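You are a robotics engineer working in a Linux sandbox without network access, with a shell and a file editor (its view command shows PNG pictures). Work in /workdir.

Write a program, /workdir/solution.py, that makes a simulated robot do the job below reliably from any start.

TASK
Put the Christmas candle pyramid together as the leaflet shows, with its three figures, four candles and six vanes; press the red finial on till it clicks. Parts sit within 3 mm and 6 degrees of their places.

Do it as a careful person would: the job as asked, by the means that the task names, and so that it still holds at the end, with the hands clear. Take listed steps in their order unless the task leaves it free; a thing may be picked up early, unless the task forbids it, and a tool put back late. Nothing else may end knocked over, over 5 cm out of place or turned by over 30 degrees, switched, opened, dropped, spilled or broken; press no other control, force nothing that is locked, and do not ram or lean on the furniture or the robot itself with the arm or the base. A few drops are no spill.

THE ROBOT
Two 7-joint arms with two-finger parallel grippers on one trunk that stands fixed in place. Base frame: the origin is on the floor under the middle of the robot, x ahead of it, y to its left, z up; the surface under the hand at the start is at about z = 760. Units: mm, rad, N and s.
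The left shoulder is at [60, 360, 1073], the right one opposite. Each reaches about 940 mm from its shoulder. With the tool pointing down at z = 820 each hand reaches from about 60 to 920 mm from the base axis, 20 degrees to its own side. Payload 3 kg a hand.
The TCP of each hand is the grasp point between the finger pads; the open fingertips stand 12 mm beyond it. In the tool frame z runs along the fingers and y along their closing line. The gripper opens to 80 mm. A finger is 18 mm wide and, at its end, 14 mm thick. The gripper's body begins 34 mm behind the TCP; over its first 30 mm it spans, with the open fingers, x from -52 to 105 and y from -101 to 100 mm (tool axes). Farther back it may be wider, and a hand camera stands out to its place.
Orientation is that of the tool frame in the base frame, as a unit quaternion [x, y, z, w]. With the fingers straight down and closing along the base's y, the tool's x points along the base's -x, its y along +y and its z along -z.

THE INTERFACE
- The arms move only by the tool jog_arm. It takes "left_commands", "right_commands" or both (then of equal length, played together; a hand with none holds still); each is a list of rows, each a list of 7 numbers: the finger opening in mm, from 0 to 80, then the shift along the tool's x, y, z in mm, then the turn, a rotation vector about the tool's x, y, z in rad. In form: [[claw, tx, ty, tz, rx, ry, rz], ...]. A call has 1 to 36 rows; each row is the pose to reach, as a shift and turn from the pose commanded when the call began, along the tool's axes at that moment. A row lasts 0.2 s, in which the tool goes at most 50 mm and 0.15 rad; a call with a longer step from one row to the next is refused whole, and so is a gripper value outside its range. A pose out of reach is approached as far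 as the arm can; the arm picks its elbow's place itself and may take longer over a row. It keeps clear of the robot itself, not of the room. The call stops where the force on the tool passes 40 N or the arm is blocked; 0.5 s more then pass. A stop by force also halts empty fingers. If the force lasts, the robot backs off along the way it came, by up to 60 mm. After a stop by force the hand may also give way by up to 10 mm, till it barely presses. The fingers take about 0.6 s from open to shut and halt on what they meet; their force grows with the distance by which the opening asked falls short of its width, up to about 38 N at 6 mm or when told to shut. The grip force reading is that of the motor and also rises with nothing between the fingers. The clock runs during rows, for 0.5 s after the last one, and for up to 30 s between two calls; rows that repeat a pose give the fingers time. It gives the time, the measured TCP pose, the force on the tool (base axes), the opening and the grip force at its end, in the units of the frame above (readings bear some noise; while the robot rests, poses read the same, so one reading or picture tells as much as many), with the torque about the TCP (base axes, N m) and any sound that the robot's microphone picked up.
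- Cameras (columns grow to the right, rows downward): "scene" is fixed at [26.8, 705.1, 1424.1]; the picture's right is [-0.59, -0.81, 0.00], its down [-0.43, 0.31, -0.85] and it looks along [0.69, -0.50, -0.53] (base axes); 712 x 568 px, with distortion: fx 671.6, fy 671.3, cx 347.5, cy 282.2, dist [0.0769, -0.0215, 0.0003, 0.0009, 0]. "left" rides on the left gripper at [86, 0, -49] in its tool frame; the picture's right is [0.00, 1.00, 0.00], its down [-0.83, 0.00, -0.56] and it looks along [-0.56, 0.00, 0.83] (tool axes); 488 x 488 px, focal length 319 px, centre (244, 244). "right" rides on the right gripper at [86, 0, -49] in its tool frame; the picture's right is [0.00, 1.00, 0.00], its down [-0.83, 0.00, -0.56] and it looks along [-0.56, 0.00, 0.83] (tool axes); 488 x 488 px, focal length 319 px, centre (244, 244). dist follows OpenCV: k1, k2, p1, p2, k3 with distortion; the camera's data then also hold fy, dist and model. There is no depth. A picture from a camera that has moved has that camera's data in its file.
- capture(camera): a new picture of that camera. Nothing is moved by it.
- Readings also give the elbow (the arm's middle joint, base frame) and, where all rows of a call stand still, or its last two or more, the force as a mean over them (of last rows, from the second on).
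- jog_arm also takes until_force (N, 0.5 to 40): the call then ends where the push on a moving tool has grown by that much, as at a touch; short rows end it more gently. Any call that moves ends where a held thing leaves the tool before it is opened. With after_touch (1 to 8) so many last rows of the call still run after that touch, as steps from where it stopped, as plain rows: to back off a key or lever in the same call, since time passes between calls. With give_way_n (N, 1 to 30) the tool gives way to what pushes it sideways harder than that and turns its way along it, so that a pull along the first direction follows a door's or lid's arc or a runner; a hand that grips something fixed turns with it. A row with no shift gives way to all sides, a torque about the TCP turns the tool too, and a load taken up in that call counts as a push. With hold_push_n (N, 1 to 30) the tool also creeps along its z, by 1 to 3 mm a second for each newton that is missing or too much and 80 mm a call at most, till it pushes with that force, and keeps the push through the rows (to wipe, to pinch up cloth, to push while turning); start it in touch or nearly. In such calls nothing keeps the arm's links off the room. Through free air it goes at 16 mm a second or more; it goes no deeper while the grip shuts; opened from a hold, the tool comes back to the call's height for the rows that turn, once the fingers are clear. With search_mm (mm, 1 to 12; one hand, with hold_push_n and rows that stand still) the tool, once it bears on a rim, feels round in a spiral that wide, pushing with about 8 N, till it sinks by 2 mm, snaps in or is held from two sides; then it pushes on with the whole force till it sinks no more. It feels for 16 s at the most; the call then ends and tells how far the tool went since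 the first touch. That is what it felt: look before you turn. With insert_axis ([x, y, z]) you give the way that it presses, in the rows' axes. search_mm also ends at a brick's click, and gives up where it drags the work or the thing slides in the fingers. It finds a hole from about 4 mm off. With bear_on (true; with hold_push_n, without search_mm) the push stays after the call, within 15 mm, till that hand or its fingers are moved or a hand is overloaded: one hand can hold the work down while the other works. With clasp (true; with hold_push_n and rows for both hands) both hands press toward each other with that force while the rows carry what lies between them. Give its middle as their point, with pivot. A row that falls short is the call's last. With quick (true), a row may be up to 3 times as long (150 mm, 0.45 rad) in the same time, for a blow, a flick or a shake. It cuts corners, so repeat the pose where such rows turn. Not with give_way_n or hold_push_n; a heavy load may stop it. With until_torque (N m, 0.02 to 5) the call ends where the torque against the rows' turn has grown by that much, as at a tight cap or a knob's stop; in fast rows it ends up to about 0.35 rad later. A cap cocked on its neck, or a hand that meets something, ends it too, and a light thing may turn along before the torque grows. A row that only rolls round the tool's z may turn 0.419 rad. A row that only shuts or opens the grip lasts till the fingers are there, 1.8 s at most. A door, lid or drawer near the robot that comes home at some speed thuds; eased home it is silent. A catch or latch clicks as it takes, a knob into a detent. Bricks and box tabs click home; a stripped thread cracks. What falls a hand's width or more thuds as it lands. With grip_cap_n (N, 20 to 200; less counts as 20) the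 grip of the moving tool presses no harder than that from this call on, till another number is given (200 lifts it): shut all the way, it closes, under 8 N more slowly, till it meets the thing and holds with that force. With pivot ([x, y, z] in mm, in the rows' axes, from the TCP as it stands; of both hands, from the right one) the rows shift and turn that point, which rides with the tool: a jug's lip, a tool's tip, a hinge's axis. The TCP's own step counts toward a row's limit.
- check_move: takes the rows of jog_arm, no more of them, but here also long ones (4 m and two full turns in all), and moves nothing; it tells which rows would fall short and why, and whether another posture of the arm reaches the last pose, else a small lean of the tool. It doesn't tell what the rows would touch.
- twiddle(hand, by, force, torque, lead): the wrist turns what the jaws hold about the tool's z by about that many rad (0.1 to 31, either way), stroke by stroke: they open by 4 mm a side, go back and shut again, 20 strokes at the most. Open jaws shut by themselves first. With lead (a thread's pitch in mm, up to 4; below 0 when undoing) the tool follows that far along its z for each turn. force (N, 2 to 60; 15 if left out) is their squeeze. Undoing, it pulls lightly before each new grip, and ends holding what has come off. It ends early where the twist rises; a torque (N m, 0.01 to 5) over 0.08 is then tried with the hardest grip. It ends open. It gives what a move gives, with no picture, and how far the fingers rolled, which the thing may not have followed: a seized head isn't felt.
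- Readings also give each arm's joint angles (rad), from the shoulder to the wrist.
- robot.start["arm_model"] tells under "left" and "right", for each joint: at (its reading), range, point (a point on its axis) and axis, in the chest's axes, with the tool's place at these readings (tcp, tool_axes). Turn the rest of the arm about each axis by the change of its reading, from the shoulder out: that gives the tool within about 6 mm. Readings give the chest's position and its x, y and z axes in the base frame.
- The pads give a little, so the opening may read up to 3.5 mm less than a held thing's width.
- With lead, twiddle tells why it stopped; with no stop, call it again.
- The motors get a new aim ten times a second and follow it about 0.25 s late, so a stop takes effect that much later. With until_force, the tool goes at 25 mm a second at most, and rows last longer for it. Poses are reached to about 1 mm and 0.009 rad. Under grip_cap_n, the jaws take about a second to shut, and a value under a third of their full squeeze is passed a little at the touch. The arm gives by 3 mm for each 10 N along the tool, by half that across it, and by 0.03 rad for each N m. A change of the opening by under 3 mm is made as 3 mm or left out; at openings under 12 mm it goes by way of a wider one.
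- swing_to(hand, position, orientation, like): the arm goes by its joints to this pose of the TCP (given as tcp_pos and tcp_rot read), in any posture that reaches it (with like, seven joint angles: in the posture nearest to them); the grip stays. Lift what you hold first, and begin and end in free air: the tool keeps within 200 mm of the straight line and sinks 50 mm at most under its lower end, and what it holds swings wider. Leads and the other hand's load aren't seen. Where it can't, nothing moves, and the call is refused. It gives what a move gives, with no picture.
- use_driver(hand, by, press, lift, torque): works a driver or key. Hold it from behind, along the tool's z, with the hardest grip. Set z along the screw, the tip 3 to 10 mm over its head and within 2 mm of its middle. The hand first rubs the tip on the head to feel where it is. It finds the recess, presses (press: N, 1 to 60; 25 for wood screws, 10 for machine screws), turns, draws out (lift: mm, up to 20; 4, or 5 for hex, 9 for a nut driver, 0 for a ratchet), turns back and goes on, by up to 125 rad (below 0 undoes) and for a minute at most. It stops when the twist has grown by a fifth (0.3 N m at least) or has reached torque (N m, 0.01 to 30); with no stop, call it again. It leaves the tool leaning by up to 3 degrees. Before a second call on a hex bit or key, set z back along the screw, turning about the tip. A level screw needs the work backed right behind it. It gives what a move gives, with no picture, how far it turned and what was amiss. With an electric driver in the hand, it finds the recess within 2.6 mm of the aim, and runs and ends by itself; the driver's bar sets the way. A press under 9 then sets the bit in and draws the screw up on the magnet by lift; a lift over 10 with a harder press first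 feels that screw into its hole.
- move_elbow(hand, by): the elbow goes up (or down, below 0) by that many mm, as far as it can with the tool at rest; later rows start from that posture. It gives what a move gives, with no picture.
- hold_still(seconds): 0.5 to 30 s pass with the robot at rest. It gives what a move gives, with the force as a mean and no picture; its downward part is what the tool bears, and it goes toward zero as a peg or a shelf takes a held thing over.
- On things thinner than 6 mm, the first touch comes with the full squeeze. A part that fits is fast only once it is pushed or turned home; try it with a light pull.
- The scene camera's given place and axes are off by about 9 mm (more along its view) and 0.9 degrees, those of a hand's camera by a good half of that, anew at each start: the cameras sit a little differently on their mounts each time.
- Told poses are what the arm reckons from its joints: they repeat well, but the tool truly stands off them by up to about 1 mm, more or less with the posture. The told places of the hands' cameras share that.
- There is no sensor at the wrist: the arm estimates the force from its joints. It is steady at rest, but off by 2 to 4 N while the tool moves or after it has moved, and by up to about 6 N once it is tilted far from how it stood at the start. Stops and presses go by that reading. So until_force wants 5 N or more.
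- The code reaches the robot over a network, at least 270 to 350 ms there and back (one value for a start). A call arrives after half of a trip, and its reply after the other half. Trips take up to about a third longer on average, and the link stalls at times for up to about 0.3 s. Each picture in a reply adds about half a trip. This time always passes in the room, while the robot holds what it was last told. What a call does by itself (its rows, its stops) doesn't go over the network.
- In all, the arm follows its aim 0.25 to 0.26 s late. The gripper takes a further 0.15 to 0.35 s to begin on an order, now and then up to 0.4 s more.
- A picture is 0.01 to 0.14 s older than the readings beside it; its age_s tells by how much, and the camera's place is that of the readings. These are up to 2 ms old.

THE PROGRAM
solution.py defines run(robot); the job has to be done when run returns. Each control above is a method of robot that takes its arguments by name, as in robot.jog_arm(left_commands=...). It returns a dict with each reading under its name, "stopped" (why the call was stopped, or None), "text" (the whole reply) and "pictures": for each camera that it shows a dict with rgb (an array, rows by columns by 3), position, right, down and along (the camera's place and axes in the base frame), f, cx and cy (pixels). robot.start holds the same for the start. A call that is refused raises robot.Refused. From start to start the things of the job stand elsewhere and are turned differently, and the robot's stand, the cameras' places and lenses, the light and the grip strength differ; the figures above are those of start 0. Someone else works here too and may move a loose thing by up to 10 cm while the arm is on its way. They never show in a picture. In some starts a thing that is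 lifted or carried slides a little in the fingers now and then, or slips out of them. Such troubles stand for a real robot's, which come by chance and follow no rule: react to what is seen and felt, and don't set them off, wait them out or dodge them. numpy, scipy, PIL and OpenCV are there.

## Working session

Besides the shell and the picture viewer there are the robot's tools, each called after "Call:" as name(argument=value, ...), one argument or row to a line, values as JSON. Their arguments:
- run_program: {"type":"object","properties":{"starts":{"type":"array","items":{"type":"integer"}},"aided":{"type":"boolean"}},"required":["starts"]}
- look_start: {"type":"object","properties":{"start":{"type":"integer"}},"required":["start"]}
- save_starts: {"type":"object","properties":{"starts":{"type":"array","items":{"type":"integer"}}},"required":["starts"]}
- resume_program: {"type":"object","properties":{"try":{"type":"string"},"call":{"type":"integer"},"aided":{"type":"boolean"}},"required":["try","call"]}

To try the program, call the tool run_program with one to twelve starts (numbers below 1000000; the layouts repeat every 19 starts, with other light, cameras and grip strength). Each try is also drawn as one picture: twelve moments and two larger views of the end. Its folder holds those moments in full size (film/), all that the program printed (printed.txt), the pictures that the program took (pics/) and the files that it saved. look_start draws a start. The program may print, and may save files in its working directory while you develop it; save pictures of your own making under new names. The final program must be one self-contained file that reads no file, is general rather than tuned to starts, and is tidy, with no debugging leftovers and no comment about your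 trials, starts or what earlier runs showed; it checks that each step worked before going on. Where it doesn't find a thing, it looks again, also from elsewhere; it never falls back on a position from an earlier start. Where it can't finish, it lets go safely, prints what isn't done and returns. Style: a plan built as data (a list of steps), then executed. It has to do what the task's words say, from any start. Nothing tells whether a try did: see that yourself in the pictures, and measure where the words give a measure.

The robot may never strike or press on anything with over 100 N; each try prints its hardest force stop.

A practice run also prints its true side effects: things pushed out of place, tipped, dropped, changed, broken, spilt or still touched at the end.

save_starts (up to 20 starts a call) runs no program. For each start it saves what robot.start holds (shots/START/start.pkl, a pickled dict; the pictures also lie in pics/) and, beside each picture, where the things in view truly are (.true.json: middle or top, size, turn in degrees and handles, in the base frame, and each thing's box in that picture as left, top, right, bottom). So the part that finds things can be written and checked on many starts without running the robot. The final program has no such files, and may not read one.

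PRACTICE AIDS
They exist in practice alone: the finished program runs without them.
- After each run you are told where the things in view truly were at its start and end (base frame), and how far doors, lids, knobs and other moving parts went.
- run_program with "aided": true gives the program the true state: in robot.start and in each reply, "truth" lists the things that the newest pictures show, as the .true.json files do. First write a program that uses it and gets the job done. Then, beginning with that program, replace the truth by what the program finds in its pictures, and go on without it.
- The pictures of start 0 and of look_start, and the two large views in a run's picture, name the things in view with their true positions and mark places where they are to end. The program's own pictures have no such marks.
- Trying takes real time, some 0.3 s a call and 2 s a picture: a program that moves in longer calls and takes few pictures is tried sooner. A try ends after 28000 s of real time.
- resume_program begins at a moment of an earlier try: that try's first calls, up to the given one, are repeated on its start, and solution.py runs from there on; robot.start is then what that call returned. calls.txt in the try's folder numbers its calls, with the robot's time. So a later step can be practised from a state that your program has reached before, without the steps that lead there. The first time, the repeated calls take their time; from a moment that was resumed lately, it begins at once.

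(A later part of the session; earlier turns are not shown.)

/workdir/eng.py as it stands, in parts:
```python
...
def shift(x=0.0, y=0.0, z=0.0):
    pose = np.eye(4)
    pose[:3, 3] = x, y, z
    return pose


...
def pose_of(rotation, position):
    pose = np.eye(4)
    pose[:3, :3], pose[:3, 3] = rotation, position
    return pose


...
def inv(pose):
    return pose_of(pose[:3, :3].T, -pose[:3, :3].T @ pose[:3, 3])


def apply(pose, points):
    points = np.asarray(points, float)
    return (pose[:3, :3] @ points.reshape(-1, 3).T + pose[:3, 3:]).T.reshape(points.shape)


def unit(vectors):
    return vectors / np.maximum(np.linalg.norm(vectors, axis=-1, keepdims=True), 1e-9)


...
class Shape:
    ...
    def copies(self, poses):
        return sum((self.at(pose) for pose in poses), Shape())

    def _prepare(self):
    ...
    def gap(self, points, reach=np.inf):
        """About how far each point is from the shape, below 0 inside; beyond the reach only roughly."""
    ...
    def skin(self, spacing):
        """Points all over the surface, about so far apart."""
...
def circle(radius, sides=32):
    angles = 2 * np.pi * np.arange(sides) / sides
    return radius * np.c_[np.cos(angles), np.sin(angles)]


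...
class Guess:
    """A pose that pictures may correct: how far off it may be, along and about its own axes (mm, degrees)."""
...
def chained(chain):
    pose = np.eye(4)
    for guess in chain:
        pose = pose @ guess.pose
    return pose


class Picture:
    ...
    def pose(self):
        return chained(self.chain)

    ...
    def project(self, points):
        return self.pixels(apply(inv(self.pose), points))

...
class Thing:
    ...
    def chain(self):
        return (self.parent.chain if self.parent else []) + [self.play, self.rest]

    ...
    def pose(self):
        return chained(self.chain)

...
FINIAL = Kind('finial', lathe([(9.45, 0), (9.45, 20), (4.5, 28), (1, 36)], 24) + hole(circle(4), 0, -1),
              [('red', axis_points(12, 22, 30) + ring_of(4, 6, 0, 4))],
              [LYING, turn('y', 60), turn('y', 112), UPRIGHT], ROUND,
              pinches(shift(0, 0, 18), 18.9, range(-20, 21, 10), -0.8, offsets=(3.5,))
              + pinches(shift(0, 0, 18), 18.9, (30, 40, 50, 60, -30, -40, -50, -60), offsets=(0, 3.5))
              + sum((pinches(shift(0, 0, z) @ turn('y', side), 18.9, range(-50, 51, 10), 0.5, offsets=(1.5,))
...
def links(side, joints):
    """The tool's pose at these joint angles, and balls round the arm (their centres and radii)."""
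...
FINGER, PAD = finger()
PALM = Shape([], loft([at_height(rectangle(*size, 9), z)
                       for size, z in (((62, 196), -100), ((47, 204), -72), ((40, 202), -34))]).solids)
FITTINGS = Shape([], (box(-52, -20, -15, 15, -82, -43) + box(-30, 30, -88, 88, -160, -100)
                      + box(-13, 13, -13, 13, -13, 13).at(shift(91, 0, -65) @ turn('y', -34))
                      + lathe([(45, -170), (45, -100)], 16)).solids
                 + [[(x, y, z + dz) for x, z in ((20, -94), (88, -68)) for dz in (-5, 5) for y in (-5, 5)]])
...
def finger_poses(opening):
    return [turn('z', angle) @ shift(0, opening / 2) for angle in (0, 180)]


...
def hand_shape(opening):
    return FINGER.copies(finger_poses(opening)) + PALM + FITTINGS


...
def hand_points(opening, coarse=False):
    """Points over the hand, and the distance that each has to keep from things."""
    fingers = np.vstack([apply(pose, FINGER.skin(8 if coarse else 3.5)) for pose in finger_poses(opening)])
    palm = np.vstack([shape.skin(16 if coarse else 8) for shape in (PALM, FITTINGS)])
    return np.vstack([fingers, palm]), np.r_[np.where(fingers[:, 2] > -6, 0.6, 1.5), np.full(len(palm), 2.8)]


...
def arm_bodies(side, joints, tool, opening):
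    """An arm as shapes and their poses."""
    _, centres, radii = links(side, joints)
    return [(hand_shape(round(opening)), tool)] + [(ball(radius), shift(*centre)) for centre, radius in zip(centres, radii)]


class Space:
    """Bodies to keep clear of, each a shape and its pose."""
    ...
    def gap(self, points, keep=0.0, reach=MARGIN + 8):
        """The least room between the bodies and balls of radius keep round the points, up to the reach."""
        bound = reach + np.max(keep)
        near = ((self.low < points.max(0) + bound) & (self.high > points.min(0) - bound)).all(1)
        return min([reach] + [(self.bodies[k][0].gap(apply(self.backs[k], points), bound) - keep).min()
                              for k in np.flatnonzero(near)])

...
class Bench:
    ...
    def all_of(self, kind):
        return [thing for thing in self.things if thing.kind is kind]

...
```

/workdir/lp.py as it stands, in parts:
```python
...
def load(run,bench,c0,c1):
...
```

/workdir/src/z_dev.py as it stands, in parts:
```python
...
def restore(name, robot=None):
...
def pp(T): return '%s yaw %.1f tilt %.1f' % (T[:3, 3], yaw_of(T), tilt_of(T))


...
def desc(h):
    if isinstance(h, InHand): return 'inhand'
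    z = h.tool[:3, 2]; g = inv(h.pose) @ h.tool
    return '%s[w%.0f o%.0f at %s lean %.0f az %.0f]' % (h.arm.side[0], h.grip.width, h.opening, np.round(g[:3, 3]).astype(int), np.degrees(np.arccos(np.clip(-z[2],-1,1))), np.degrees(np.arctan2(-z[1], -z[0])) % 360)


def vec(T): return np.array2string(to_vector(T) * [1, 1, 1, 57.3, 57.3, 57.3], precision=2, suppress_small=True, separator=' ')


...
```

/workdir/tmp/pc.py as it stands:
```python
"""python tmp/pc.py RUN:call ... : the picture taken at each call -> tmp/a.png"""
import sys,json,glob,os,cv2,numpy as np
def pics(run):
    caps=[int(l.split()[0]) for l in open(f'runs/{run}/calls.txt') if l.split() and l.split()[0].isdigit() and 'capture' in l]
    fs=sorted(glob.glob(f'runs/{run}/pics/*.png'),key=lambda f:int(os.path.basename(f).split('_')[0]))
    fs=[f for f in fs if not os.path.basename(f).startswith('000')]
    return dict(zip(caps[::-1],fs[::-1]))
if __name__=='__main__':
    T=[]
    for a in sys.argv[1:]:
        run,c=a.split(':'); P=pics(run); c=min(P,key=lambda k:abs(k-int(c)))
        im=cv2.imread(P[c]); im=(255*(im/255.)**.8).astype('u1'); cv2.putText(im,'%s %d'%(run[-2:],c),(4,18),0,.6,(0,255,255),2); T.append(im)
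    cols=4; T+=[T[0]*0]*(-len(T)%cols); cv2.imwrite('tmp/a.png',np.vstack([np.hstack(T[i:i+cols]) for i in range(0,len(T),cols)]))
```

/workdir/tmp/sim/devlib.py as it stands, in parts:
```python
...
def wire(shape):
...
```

View /workdir/tmp/a.png

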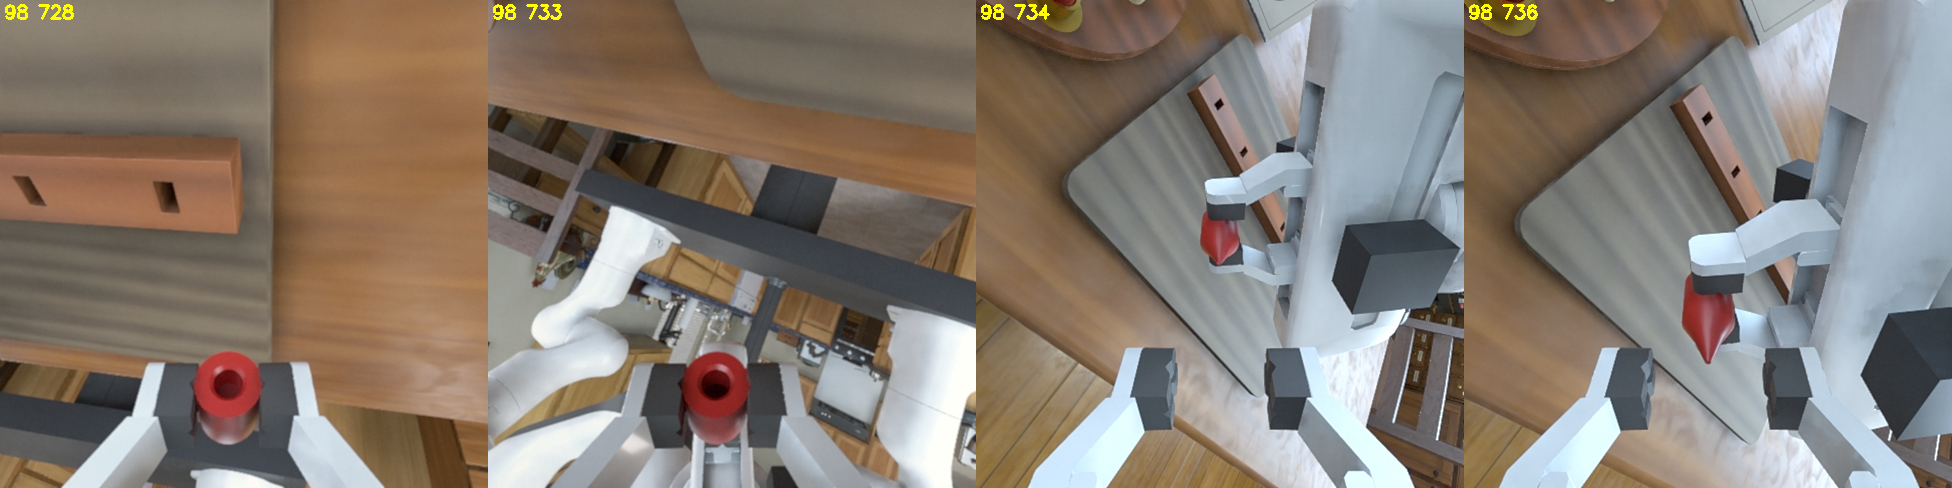

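View /workdir/runs/035_start98/film.png

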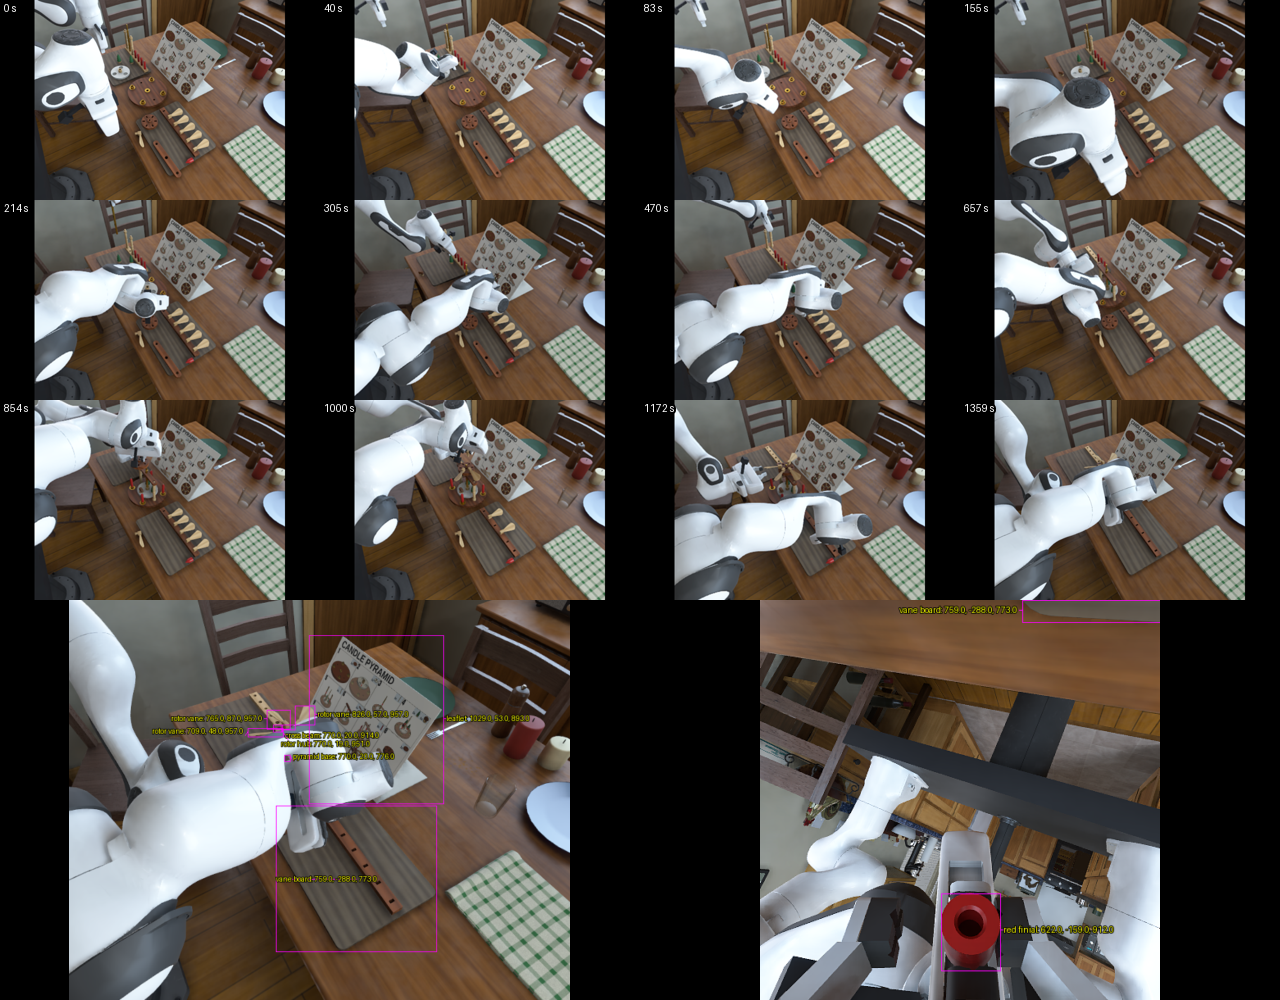

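```bash
cd /workdir; cat lp.py; cat devlib.py; cat > tmp/j1.py <<'E'
from devlib import *
bench, taken = restore('runs/035_start98/last.pkl')
l, r = bench.arms
print(pp(l.pose), pp(r.pose), l.width, r.width)
print('l z', l.pose[:3,2], 'l y', l.pose[:3,1], 'l x', l.pose[:3,0])
print('r z', r.pose[:3,2], 'r y', r.pose[:3,1], 'r x', r.pose[:3,0])
L = pose_of(l.pose[:3,:3], (622.9,-177.4,887.8)); R = pose_of(r.pose[:3,:3], (640.4,-179.5,880.5))
fin = bench.all_of(FINIAL)[0]
print(fin.misses)
for m in fin.misses:
    if isinstance(m, Hold): print(desc(m), m.tool[:3,3], m.gate[0][:3,3]-m.tool[:3,3], m.opening)
d = unit(np.array((7.8,0.4,12.7)))
for g in range(0,40,2):
    P = shift(*g*d)@R
    out=[]
    for name, sh in (('fing', FINGER.copies(finger_poses(18))), ('palm', PALM), ('fit', FITTINGS)):
        sp = Space([(sh, L)])
        pts, keep = hand_points(35)
        gaps = sh._prepare().gap(apply(inv(L)@P, pts), 40)
        k = gaps.argmin(); out.append('%s %.1f at %s' % (name, gaps[k], pts[k]))
    print(g, out)
E
./py tmp/j1.py
```

```text
"""rebuild Pictures of a run from its files"""
from devlib import *
import sys; sys.path.insert(0,'tmp')
from pc import pics
import re
def widths(run):
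    w={'l':[(0,80.)],'r':[(0,80.)]}
    for l in open(f'runs/{run}/log.txt'):
        m=re.match(r'\s*(\d+)\s+\d+s\s+([lr]) (swing|jog).* w ([\d.]+)',l)
        if m: w[m[2]].append((int(m[1]),float(m[4])))
    return w
def load(run,bench,c0,c1):
    P=pics(run); W=widths(run); out=[]
    for c in sorted(P):
        if c0<=c<=c1:
            f=P[c]; d=json.load(open(f[:-3]+'json')); d['rgb']=cv2.imread(f)[...,::-1]
            arm=bench.arms['right' in f]
            cam=pose_of(Rotation.from_matrix(np.c_[d['right'],d['down'],d['along']]).as_matrix(),d['position'])
            told=cam@inv(CAMERA@shift(0,0,np.mean(arm.offsets[:8])))
            ch=[Guess(told),arm.bias]
            p=Picture(d,ch+[arm.mount],cast=arm.cast); p.call=c
            w=[x for k,x in W[arm.side[0]] if k<=c][-1]
            p.hands=[(FINGER,ch+[Guess(q)]) for q in finger_poses(w)]+[(PALM,ch)]
            p.covers=[(t.shape,t.chain) for t in bench.things]
            out.append(p)
    return out
from solution import *
import json,glob,sys
def survey_of(run):
    bench,taken=restore(f'runs/{run}/survey.pkl')
    for p in taken: p.rgb=p.rgb.astype('f4')
    return bench,taken
def truth(s):
    d={}
    for f in glob.glob(f'shots/{s%19}/pics/*.true.json'):
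        for t in json.load(open(f))['things']: d[(t['name'],tuple(t['centre']))]=t
    return list(d.values())
def wire(shape):
    E=[]
    for s in shape.solids:
        h=ConvexHull(s)
        for i,nb in enumerate(h.neighbors):
            for j in nb:
                if j>i and h.equations[i,:3]@h.equations[j,:3]<.9999:
                    a,b=[v for v in h.simplices[i] if v in h.simplices[j]]; E.append(np.r_[s[a],s[b],h.equations[i,:3],h.equations[j,:3],0])
    return Shape(E)
[ 612.92 -158.98  917.65] yaw 69.9 tilt 126.3 [ 648.25 -179.21  892.59] yaw 2.0 tilt 130.0 18.0 34.9
l z [ 0.8  -0.04 -0.59] l y [ 0.5  -0.48  0.72] l x [0.32 0.87 0.37]
r z [-0.58  0.5  -0.64] r y [-0.31 -0.87 -0.39] r x [ 0.75  0.03 -0.66]
[<solution.Hold object at 0x7fa2e1ae1be0>, <solution.Hold object at 0x7fa2e1ab7250>, <solution.Hold object at 0x7fa2e1ab7390>, <solution.Hold object at 0x7fa2fa6eda70>, <solution.Hold object at 0x7fa2fa6efce0>, <solution.Hold object at 0x7fa2e1ad96d0>, <solution.Hold object at 0x7fa2faa62be0>, <solution.Hold object at 0x7fa2e1a9a140>, <solution.Hold object at 0x7fa2faa40350>, <solution.Hold object at 0x7fa2faa42c50>]
r[w19 o35 at [-5  0  6] lean 22 az 328] [ 736.61 -439.78  784.22] [ 16.38 -10.25  47.91] 34.9
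r[w19 o35 at [-6  0  7] lean 50 az 320] [ 640. -180.  880.] [ 48.15 -40.4   52.74] 35.0
l[w19 o35 at [ 0  0 25] lean 54 az 177] [ 622.14 -176.36  886.58] [-57.97   3.25  41.78] 34.9
l[w19 o35 at [ 0  0 25] lean 0 az 128] [770.32  20.35 989.49] [-48.01  22.96  53.21] 35.0
l[w19 o35 at [ 0  0 25] lean 0 az 128] [770.32  20.35 989.49] [-31.64  15.13  35.07] 35.0
l[w19 o35 at [ 0  0 25] lean 0 az 128] [770.32  20.35 989.49] [-36.17  17.29  40.09] 35.0
l[w19 o35 at [ 0  0 25] lean 0 az 128] [770.32  20.35 989.49] [-41.66  19.92  46.18] 35.0
l[w19 o35 at [ 0  0 25] lean 0 az 128] [770.32  20.35 989.49] [-38.08  18.21  42.21] 35.0
l[w19 o35 at [ 0  0 25] lean 0 az 128] [770.32  20.35 989.49] [-48.01  22.96  53.21] 35.0
l[w19 o35 at [ 0  0 25] lean 0 az 128] [770.32  20.35 989.49] [-31.64  15.13  35.07] 35.0
0 ['fing 7.7 at [-8.85 17.5   8.1 ]', 'palm 5.3 at [-52. -15. -43.]', 'fit 35.7 at [-30.67  -5.   -43.  ]']
2 ['fing 7.0 at [-8.85 17.5  -5.1 ]', 'palm 5.1 at [-52. -15. -43.]', 'fit 37.4 at [-30.67  -5.   -43.  ]']
4 ['fing 6.0 at [-8.85 17.5  -5.1 ]', 'palm 4.9 at [-52. -15. -43.]', 'fit 38.9 at [-27.11  -1.67 -43.  ]']
6 ['fing 5.0 at [-8.85 17.5  -5.1 ]', 'palm 4.8 at [-52. -15. -43.]', 'fit 40.1 at [-30.51 -77.13 -98.17]']
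8 ['fing 4.0 at [-8.85 17.5  -5.1 ]', 'palm 4.6 at [-52. -15. -43.]', 'fit 40.0 at [-26.4  15.  -46.9]']
10 ['fing 3.0 at [-8.85 17.5  -5.1 ]', 'palm 4.4 at [-52. -15. -43.]', 'fit 40.1 at [-30.18 -69.22 -96.96]']
12 ['fing 1.6 at [-8.85 17.5   8.1 ]', 'palm 4.3 at [-52. -15. -43.]', 'fit 40.1 at [ -30.  -88. -100.]']
14 ['fing 0.6 at [-8.85 17.5   8.1 ]', 'palm 4.1 at [-52. -15. -43.]', 'fit 40.0 at [ -29.79  -93.5  -100.  ]']
16 ['fing -0.4 at [-8.85 17.5   8.1 ]', 'palm 3.9 at [-52. -15. -43.]', 'fit 40.0 at [ -30.    -72.36 -100.  ]']
18 ['fing -1.4 at [-8.85 17.5   8.1 ]', 'palm 3.9 at [-52.  -9. -43.]', 'fit 40.0 at [-26.4  15.  -54.7]']
20 ['fing -2.4 at [-8.85 17.5   8.1 ]', 'palm 3.7 at [-52.  -9. -43.]', 'fit 40.1 at [ -30.    -48.89 -100.  ]']
22 ['fing -3.4 at [-8.85 17.5   8.1 ]', 'palm 3.5 at [-52.  -9. -43.]', 'fit 40.0 at [-29.21 -45.48 -93.3 ]']
24 ['fing -4.4 at [-8.85 17.5   8.1 ]', 'palm 3.4 at [-52.  -9. -43.]', 'fit 40.0 at [-28.13 -70.74 -89.28]']
26 ['fing -3.9 at [-8.76 19.07  8.77]', 'palm 3.2 at [-52.  -9. -43.]', 'fit 40.0 at [-28.13 -62.83 -89.28]']
28 ['fing -2.8 at [-5.96 17.5  11.87]', 'palm 3.0 at [-52.  -9. -43.]', 'fit 40.0 at [-26.4  15.  -62.5]']
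30 ['fing -3.0 at [-5.96 17.5  11.87]', 'palm 3.0 at [-52.  -3. -43.]', 'fit 40.0 at [-23.56 -15.   -43.  ]']
32 ['fing -2.4 at [-5.96 17.5  11.87]', 'palm 2.8 at [-52.  -3. -43.]', 'fit 40.0 at [-28.88 -10.48 -92.09]']
34 ['fing -0.9 at [-4.95 17.5  12.  ]', 'palm 2.6 at [-52.  -3. -43.]', 'fit 40.0 at [-28.23 -21.74 -89.65]']
36 ['fing 0.5 at [-2.75 23.77 12.  ]', 'palm 2.4 at [-52.  -3. -43.]', 'fit 40.0 at [-28.07 -17.78 -89.04]']
38 ['fing 2.1 at [-1.65 22.2  12.  ]', 'palm 2.3 at [-52.  -3. -43.]', 'fit 40.0 at [-26.85 -47.68 -84.51]']
```

```bash
cd /workdir; cat > tmp/j1.py <<'E'
from devlib import *
bench, taken = restore('runs/035_start98/last.pkl')
l, r = bench.arms
L = pose_of(l.pose[:3,:3], (622.9,-177.4,887.8)); R = pose_of(r.pose[:3,:3], (640.4,-179.5,880.5))
d = -R[:3,2]
for g in range(0,80,4):
    P = shift(*g*d)@R
    out=[]
    for name, sh in (('fing', FINGER.copies(finger_poses(18))), ('palm', PALM), ('fit', FITTINGS)):
        pts, keep = hand_points(35)
        q = apply(inv(L)@P, pts)
        gaps = sh._prepare().gap(q, 40)
        k = gaps.argmin(); out.append('%s %.1f at %s / %s' % (name, gaps[k], pts[k], q[k]))
    print(g, out[:2])
print(l.joints, r.joints)
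for a,b in ((l,r),(r,l)):
    _,c,rad = links(a.side,a.joints)
    print(Space(arm_bodies(b.side,b.joints,b.pose,b.width)).gap(c,rad,200))
E
./py tmp/j1.py; grep -h "other arm" runs/0*/log.txt | cut -c1-150 | sort | uniq | head -30; grep -l "other arm" runs/0*/log.txt
```

```text
0 ['fing 7.7 at [-8.85 17.5   8.1 ] / [-16.51  -2.77   9.13]', 'palm 5.3 at [-52. -15. -43.] / [ 14.56  53.19 -28.73]']
4 ['fing 7.8 at [-8.85 17.5   8.1 ] / [-16.56   1.21   9.57]', 'palm 5.7 at [-52. -15. -43.] / [ 14.51  57.17 -28.29]']
8 ['fing 7.9 at [-8.85 17.5   8.1 ] / [-16.6    5.18  10.01]', 'palm 6.2 at [-52. -15. -43.] / [ 14.47  61.14 -27.85]']
12 ['fing 8.0 at [-8.85 17.5   8.1 ] / [-16.65   9.16  10.45]', 'palm 6.6 at [-52. -15. -43.] / [ 14.42  65.12 -27.41]']
16 ['fing 8.1 at [-8.85 17.5   8.1 ] / [-16.69  13.13  10.89]', 'palm 7.0 at [-52. -15. -43.] / [ 14.37  69.09 -26.97]']
20 ['fing 8.3 at [-8.85 17.5   8.1 ] / [-16.74  17.11  11.33]', 'palm 7.5 at [-52. -15. -43.] / [ 14.33  73.07 -26.53]']
24 ['fing 8.5 at [-8.85 17.5   8.1 ] / [-16.79  21.09  11.77]', 'palm 7.9 at [-52. -15. -43.] / [ 14.28  77.04 -26.09]']
28 ['fing 8.7 at [-8.85 17.5   8.1 ] / [-16.83  25.06  12.2 ]', 'palm 8.4 at [-52. -15. -43.] / [ 14.24  81.02 -25.65]']
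32 ['fing 8.9 at [-8.85 17.5   8.1 ] / [-16.88  29.04  12.64]', 'palm 8.8 at [-52. -15. -43.] / [ 14.19  84.99 -25.21]']
36 ['fing 9.9 at [-8.85 17.5   8.1 ] / [-16.92  33.01  13.08]', 'palm 9.2 at [-52. -15. -43.] / [ 14.14  88.97 -24.77]']
40 ['fing 10.4 at [-5.96 17.5  11.87] / [-16.87  32.93  15.98]', 'palm 9.7 at [-52. -15. -43.] / [ 14.1   92.95 -24.33]']
44 ['fing 13.6 at [-4.95 17.5  12.  ] / [-16.89  36.66  17.41]', 'palm 10.1 at [-52. -15. -43.] / [ 14.05  96.92 -23.89]']
48 ['fing 17.2 at [-1.65 19.07 12.  ] / [-18.44  40.25  21.16]', 'palm 10.5 at [-52. -15. -43.] / [ 14.01 100.9  -23.45]']
52 ['fing 20.4 at [ 4.95 17.5  12.  ] / [-16.79  43.52  28.13]', 'palm 11.0 at [-52. -15. -43.] / [ 13.96 104.87 -23.01]']
56 ['fing 24.4 at [ 4.95 17.5  12.  ] / [-16.84  47.5   28.57]', 'palm 11.4 at [-52. -15. -43.] / [ 13.92 108.85 -22.57]']
60 ['fing 28.4 at [ 4.95 17.5  12.  ] / [-16.88  51.48  29.01]', 'palm 12.1 at [-52.  -9. -43.] / [  7.87 112.74 -22.02]']
64 ['fing 32.2 at [ 4.95 31.6  12.  ] / [-31.03  55.26  29.7 ]', 'palm 15.8 at [-52.   6. -43.] / [ -7.17 116.51 -21.31]']
68 ['fing 36.1 at [ 4.95 31.6  12.  ] / [-31.07  59.24  30.14]', 'palm 19.8 at [-52.   6. -43.] / [ -7.22 120.49 -20.87]']
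72 ['fing 40.0 at [ 3.83 17.5   0.41] / [-17.18  75.04  30.49]', 'palm 23.6 at [-42.4  15.  -43. ] / [-16.07 123.29 -10.73]']
76 ['fing 40.2 at [-1.98 17.5   4.92] / [-17.28  75.17  24.66]', 'palm 26.9 at [-41.33   5.   -43.  ] / [ -6.1  127.29  -9.41]']
[ 0.11  0.93  0.94  1.68 -1.98  1.05 -0.12] [-0.24  0.85  0.47  1.42  0.3   1.53 -2.88]
110.29981688085033
46.4192687065364
 106   226s     l jog_arm 6 {'until_force': 14} tcp [752.4  24.2 841.8] F [ 0.9 -0.9 -2. ] w 24.2 STOP stopped in row 5 (left hand): the force on the 
 106   226s PRINT put a spindle on the base: the left hand was stopped: stopped in row 5 (left hand): the force on the tool changed by as much as was 
 107   228s     l jog_arm 6 {'until_force': 14} tcp [748.3  28.2 848.9] F [-0.6 -0.6 -0.5] w 24.2 STOP stopped in row 5 (left hand): the force on the 
 107   228s PRINT put a spindle on the base: the left hand was stopped: stopped in row 5 (left hand): the force on the tool changed by as much as was 
 108   231s     l jog_arm 6 {'until_force': 14} tcp [745.6  31.2 856.2] F [-1.1 -0.1 -1.5] w 24.2 STOP stopped in row 5 (left hand): the force on the 
 108   231s PRINT put a spindle on the base: the left hand was stopped: stopped in row 5 (left hand): the force on the tool changed by as much as was 
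 109   234s     l jog_arm 6 {'until_force': 14} tcp [741.8  36.1 866. ] F [-0.9 -1.  -0.4] w 24.2 STOP stopped in row 6 (left hand): the force on the 
 109   234s PRINT put a spindle on the base: the left hand was stopped: stopped in row 6 (left hand): the force on the tool changed by as much as was 
 110   236s     l jog_arm 6 {'until_force': 14} tcp [737.3  39.8 874.7] F [ 0.  -0.4 -0.8] w 24.2 STOP stopped in row 5 (left hand): the force on the 
 110   236s PRINT put a spindle on the base: the left hand was stopped: stopped in row 5 (left hand): the force on the tool changed by as much as was 
 111   239s     l jog_arm 6 {'until_force': 14} tcp [733.7  43.1 883.5] F [-1.4 -1.9 -0.5] w 24.2 STOP stopped in row 5 (left hand): the force on the 
 111   239s PRINT put a spindle on the base: the left hand was stopped: stopped in row 5 (left hand): the force on the tool changed by as much as was 
 112   242s     l jog_arm 6 {'until_force': 14} tcp [729.1  46.6 892.4] F [-2.1 -0.3 -0.8] w 24.2 STOP stopped in row 5 (left hand): the force on the 
 112   242s PRINT put a spindle on the base: the left hand was stopped: stopped in row 5 (left hand): the force on the tool changed by as much as was 
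 113   244s     l jog_arm 6 {'until_force': 14} tcp [724.8  50.5 901.1] F [-1.4 -1.4  0.7] w 24.2 STOP stopped in row 5 (left hand): the force on the 
 113   244s PRINT put a spindle on the base: the left hand was stopped: stopped in row 5 (left hand): the force on the tool changed by as much as was 
 739  1342s     r jog_arm 10  tcp [ 648.2 -179.1  893.2] F [-2.2  1.6  0.1] w 34.9 STOP stopped in row 8 (left hand): the force on the tool passed its
 739  1342s PRINT put a finial on the spindle: the right hand was stopped: stopped in row 8 (left hand): the force on the tool passed its limit at 47 
 740  1345s     l jog_arm 12 {'until_force': 14} tcp [ 627.2 -181.7  901.3] F [ 0.   1.4 -8.1] w 18.0 STOP stopped in row 4 (left hand): the force on 
 740  1345s PRINT put a finial on the spindle: the left hand was stopped: stopped in row 4 (left hand): the force on the tool changed by as much as wa
 741  1347s     l jog_arm 12 {'until_force': 14} tcp [ 624.6 -178.2  903.5] F [-0.5 -0.6 -7.1] w 18.0 STOP stopped in row 4 (left hand): the force on 
 741  1347s PRINT put a finial on the spindle: the left hand was stopped: stopped in row 4 (left hand): the force on the tool changed by as much as wa
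 742  1350s     l jog_arm 12 {'until_force': 14} tcp [ 622.4 -173.5  907.2] F [-1.5 -0.1 -6.5] w 18.0 STOP stopped in row 4 (left hand): the force on 
 742  1350s PRINT put a finial on the spindle: the left hand was stopped: stopped in row 4 (left hand): the force on the tool changed by as much as wa
 743  1352s     l jog_arm 10 {'until_force': 14} tcp [ 620.  -170.3  909.5] F [-0.3  0.6 -5.8] w 18.0 STOP stopped in row 4 (left hand): the force on 
 743  1352s PRINT put a finial on the spindle: the left hand was stopped: stopped in row 4 (left hand): the force on the tool changed by as much as wa
 744  1354s     l jog_arm 10 {'until_force': 14} tcp [ 618.6 -166.9  912. ] F [-1.4  0.  -6.2] w 18.0 STOP stopped in row 3 (left hand): the force on 
 744  1354s PRINT put a finial on the spindle: the left hand was stopped: stopped in row 3 (left hand): the force on the tool changed by as much as wa
 745  1357s     l jog_arm 9 {'until_force': 14} tcp [ 615.7 -162.9  914.3] F [-1.6 -1.3 -5.3] w 18.0 STOP stopped in row 4 (left hand): the force on t
 745  1357s PRINT put a finial on the spindle: the left hand was stopped: stopped in row 4 (left hand): the force on the tool changed by as much as wa
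runs/034_start86/log.txt
runs/035_start98/log.txt
```

```bash
cd /workdir; cat > tmp/j2.py <<'E'
from lp import *
bench, taken = restore('runs/035_start98/last.pkl')
P = load('035_start98', bench, 733, 736)
R = chained(P[0].chain[:-1])
ims=[]
for p in P[1:]:
    items=[(wire(FITTINGS),[Guess(R)]),(wire(PALM),[Guess(R)])]
    im=cv2.resize(np.ascontiguousarray(p.rgb.astype('u1')[...,::-1]),None,fx=2,fy=2,interpolation=cv2.INTER_CUBIC)
    for sh,col in ((FITTINGS,(0,255,0)),(PALM,(0,0,255))):
        w=wire(sh)
        for e in np.array(w.edges):
            pts=apply(R,np.linspace(e[:3],e[3:6],30))
            if (apply(inv(p.pose),pts)[:,2]<10).any(): continue
            for q in p.project(pts)*2: cv2.circle(im,tuple(int(v) for v in q),1,col,-1)
    ims.append(im)
cv2.imwrite('tmp/a.png',np.hstack(ims))
E
./py tmp/j2.py
```

```text
(no output)
```

View /workdir/tmp/a.png

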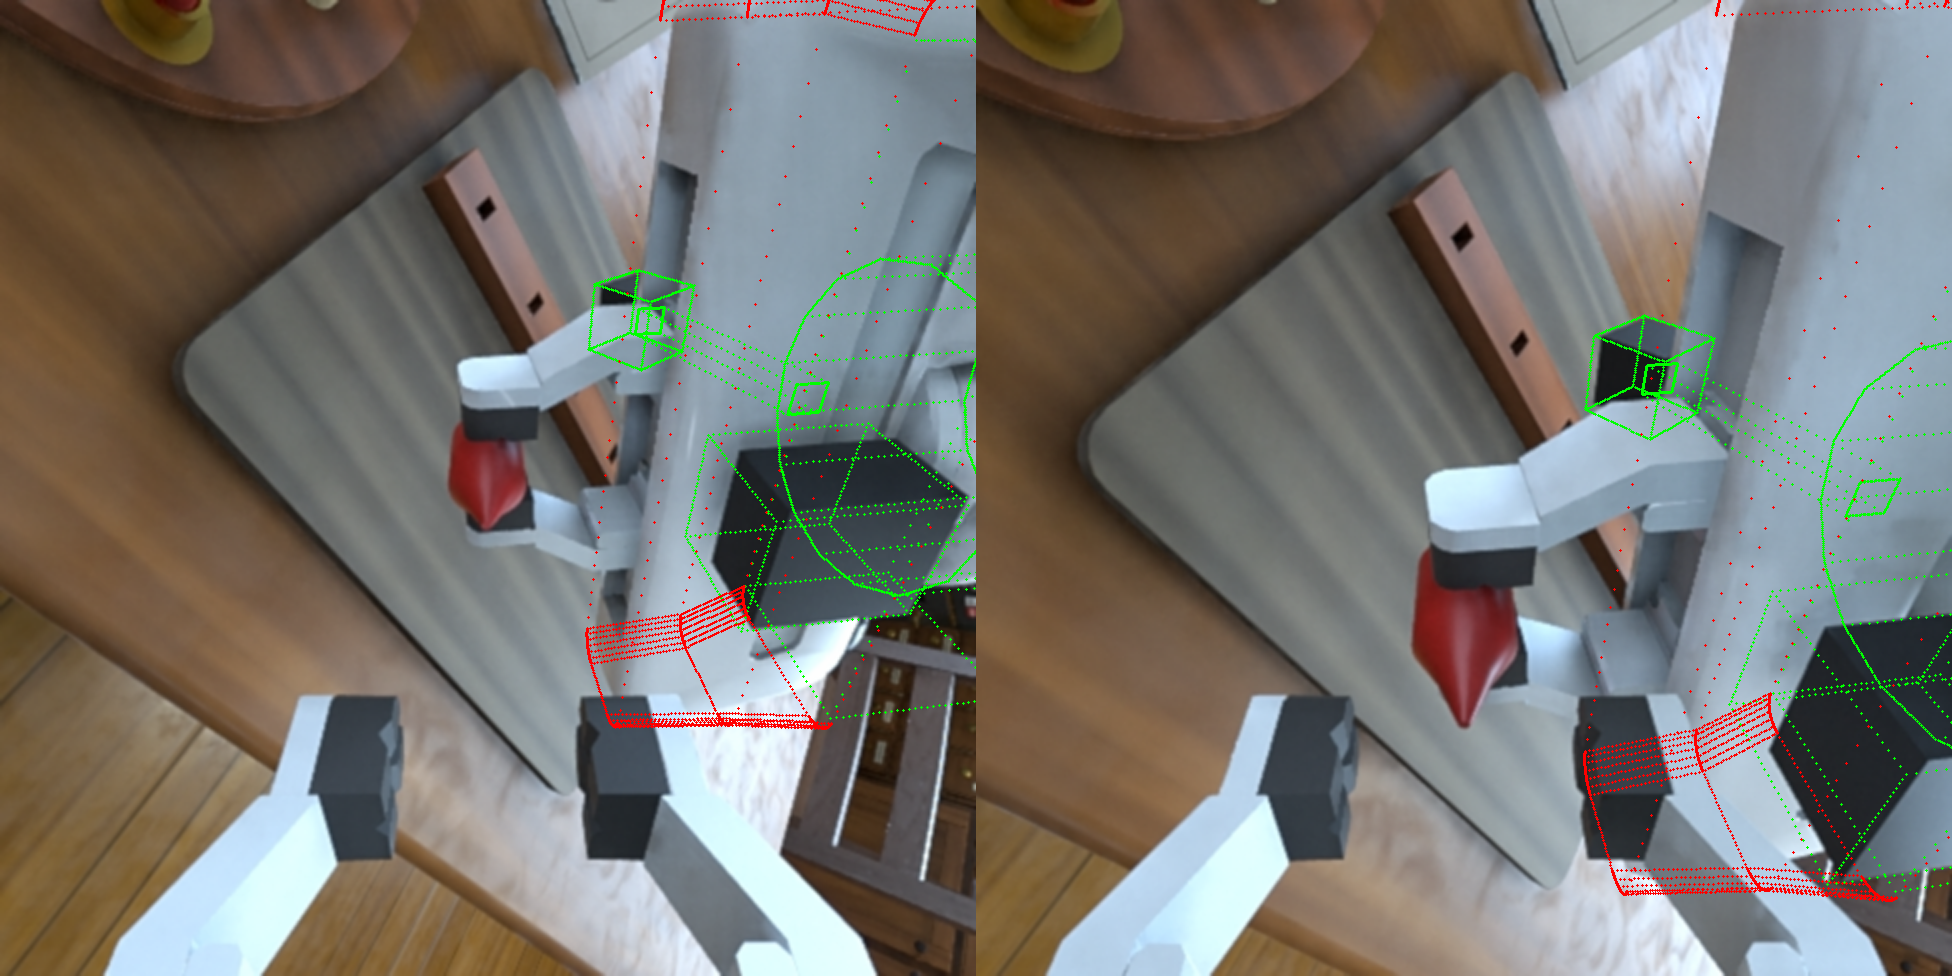

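```bash
cd /workdir; cat > tmp/j1.py <<'E'
from lp import *
bench, taken = restore('runs/035_start98/last.pkl')
l, r = bench.arms
P = load('035_start98', bench, 733, 736)
R = chained(P[0].chain[:-1]); L = chained(P[2].chain[:-1])
print(vec(inv(R)@r.pose), vec(inv(L)@l.pose), l.bias.pose[:3,3], r.bias.pose[:3,3])
L = pose_of(L[:3,:3], (622.9,-177.4,887.8))@l.bias.pose
fin = bench.all_of(FINIAL)[0]
give,take=fin.misses[1:3]
print('plan', vec(inv(give.tool)@R), vec(inv(take.tool)@L))
d = -R[:3,2]
def show(L,P,wl=18,wr=35):
    out=[]
    for name, sh in (('fing', FINGER.copies(finger_poses(wl))), ('palm', PALM), ('fit', FITTINGS)):
        pts = hand_shape(wr).skin(2)
        q = apply(inv(L)@P, pts)
        gaps = sh._prepare().gap(q, 40)
        k = gaps.argmin(); out.append('%s %.1f at %s / %s' % (name, gaps[k], np.round(pts[k]), np.round(q[k])))
    return out
for g in range(0,80,8): print(g, show(L,shift(*g*d)@R))
print('end', show(l.pose, r.pose))
for p in ((627.2,-181.7,901.3),(624.6,-178.2,903.5),(622.4,-173.5,907.2),(620,-170.3,909.5),(615.7,-162.9,914.3)):
    print(p, show(pose_of(l.pose[:3,:3],p)@l.bias.pose, r.pose))
E
./py tmp/j1.py
```

```text
[ -2.41  -8.35 -12.26   0.54   0.03  -0.15] [23.4   8.86 -4.5   0.66 -0.18 -0.59] [ 0.73 -0.17 -0.09] [0.43 0.32 0.31]
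plan [ 0.28  0.34 -0.32 -0.25  0.18 -0.02] [ 0.52  1.6  -0.14 -0.13 -0.04  0.08]
0 ['fing 7.8 at [ -9. -18.   9.] / [17. -4.  9.]', 'palm 6.4 at [-52. -15. -43.] / [ 14.  53. -28.]', 'fit 35.9 at [-32. -15. -43.] / [14. 51. -7.]']
8 ['fing 7.9 at [ -9. -18.   9.] / [17.  4. 10.]', 'palm 7.4 at [-52. -15. -43.] / [ 14.  61. -27.]', 'fit 40.0 at [ -36.  -25. -111.] / [ 25. 127.  -3.]']
16 ['fing 8.1 at [ -9. -18.   9.] / [17. 12. 11.]', 'palm 8.3 at [-52. -15. -43.] / [ 14.  69. -26.]', 'fit 40.0 at [ -36.  -25. -103.] / [ 25. 127.  -3.]']
24 ['fing 8.5 at [ -9. -18.   9.] / [17. 20. 12.]', 'palm 9.3 at [-52. -15. -43.] / [ 14.  77. -25.]', 'fit 40.0 at [-34. -15. -71.] / [ 15. 103.  -3.]']
32 ['fing 8.9 at [ -9. -18.   9.] / [17. 28. 13.]', 'palm 10.3 at [-52. -15. -43.] / [ 14.  85. -24.]', 'fit 40.0 at [-35.  15. -73.] / [-15. 113.  -3.]']
40 ['fing 10.4 at [ -7. -18.  11.] / [17. 34. 15.]', 'palm 11.2 at [-52. -15. -43.] / [ 14.  93. -23.]', 'fit 40.0 at [-43.  15. -79.] / [-15. 128.  -9.]']
48 ['fing 17.1 at [ -1. -20.  12.] / [20. 40. 22.]', 'palm 12.2 at [-52. -15. -43.] / [ 14. 101. -22.]', 'fit 40.0 at [-42.  15. -71.] / [-15. 128.  -8.]']
56 ['fing 24.3 at [  5. -18.  12.] / [17. 47. 29.]', 'palm 13.2 at [-52. -15. -43.] / [ 14. 109. -21.]', 'fit 40.0 at [-42. -15. -63.] / [ 15. 128.  -8.]']
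64 ['fing 32.2 at [  5. -32.  12.] / [31. 55. 30.]', 'palm 16.3 at [-52. -10. -43.] / [ 10. 117. -20.]', 'fit 40.0 at [-38.  15. -56.] / [-15. 128.  -4.]']
72 ['fing 40.1 at [ 2. 32.  1.] / [-32.  75.  30.]', 'palm 23.6 at [-45. -10. -43.] / [ 10. 124. -12.]', 'fit 40.1 at [-39. -15. -48.] / [ 15. 128.  -6.]']
end ['fing 21.9 at [-11. -22.  -5.] / [ 7. 16. 34.]', 'palm 30.9 at [-52. -15. -43.] / [-2. 58. -3.]', 'fit 40.0 at [-52. -10. -43.] / [-7. 58. -3.]']
(627.2, -181.7, 901.3) ['fing 5.0 at [-9. 18.  8.] / [-13.  -4.  13.]', 'palm 8.8 at [-52. -15. -43.] / [ 18.  52. -25.]', 'fit 34.8 at [-36.  13. -43.] / [-9. 50. -9.]']
(624.6, -178.2, 903.5) ['fing 9.6 at [-9. 18.  8.] / [-16.  -3.  16.]', 'palm 12.4 at [-52. -15. -43.] / [ 15.  53. -22.]', 'fit 36.4 at [-38.  15. -43.] / [-14.  51.  -8.]']
(622.4, -173.5, 907.2) ['fing 11.3 at [ -9. -18.   8.] / [15. -1. 20.]', 'palm 16.6 at [-52. -15. -43.] / [ 11.  54. -17.]', 'fit 37.4 at [-41.  15. -43.] / [-19.  52.  -6.]']
(620, -170.3, 909.5) ['fing 12.7 at [ -9. -18.   8.] / [12. -0. 23.]', 'palm 20.0 at [-52. -15. -43.] / [  8.  55. -14.]', 'fit 38.9 at [-43.   7. -43.] / [-14.  54.  -5.]']
(615.7, -162.9, 914.3) ['fing 17.9 at [ -9. -18.   8.] / [ 5.  2. 30.]', 'palm 26.6 at [-52. -15. -43.] / [ 1. 57. -7.]', 'fit 40.0 at [-52.   8. -79.] / [-22.  93.  -3.]']
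```

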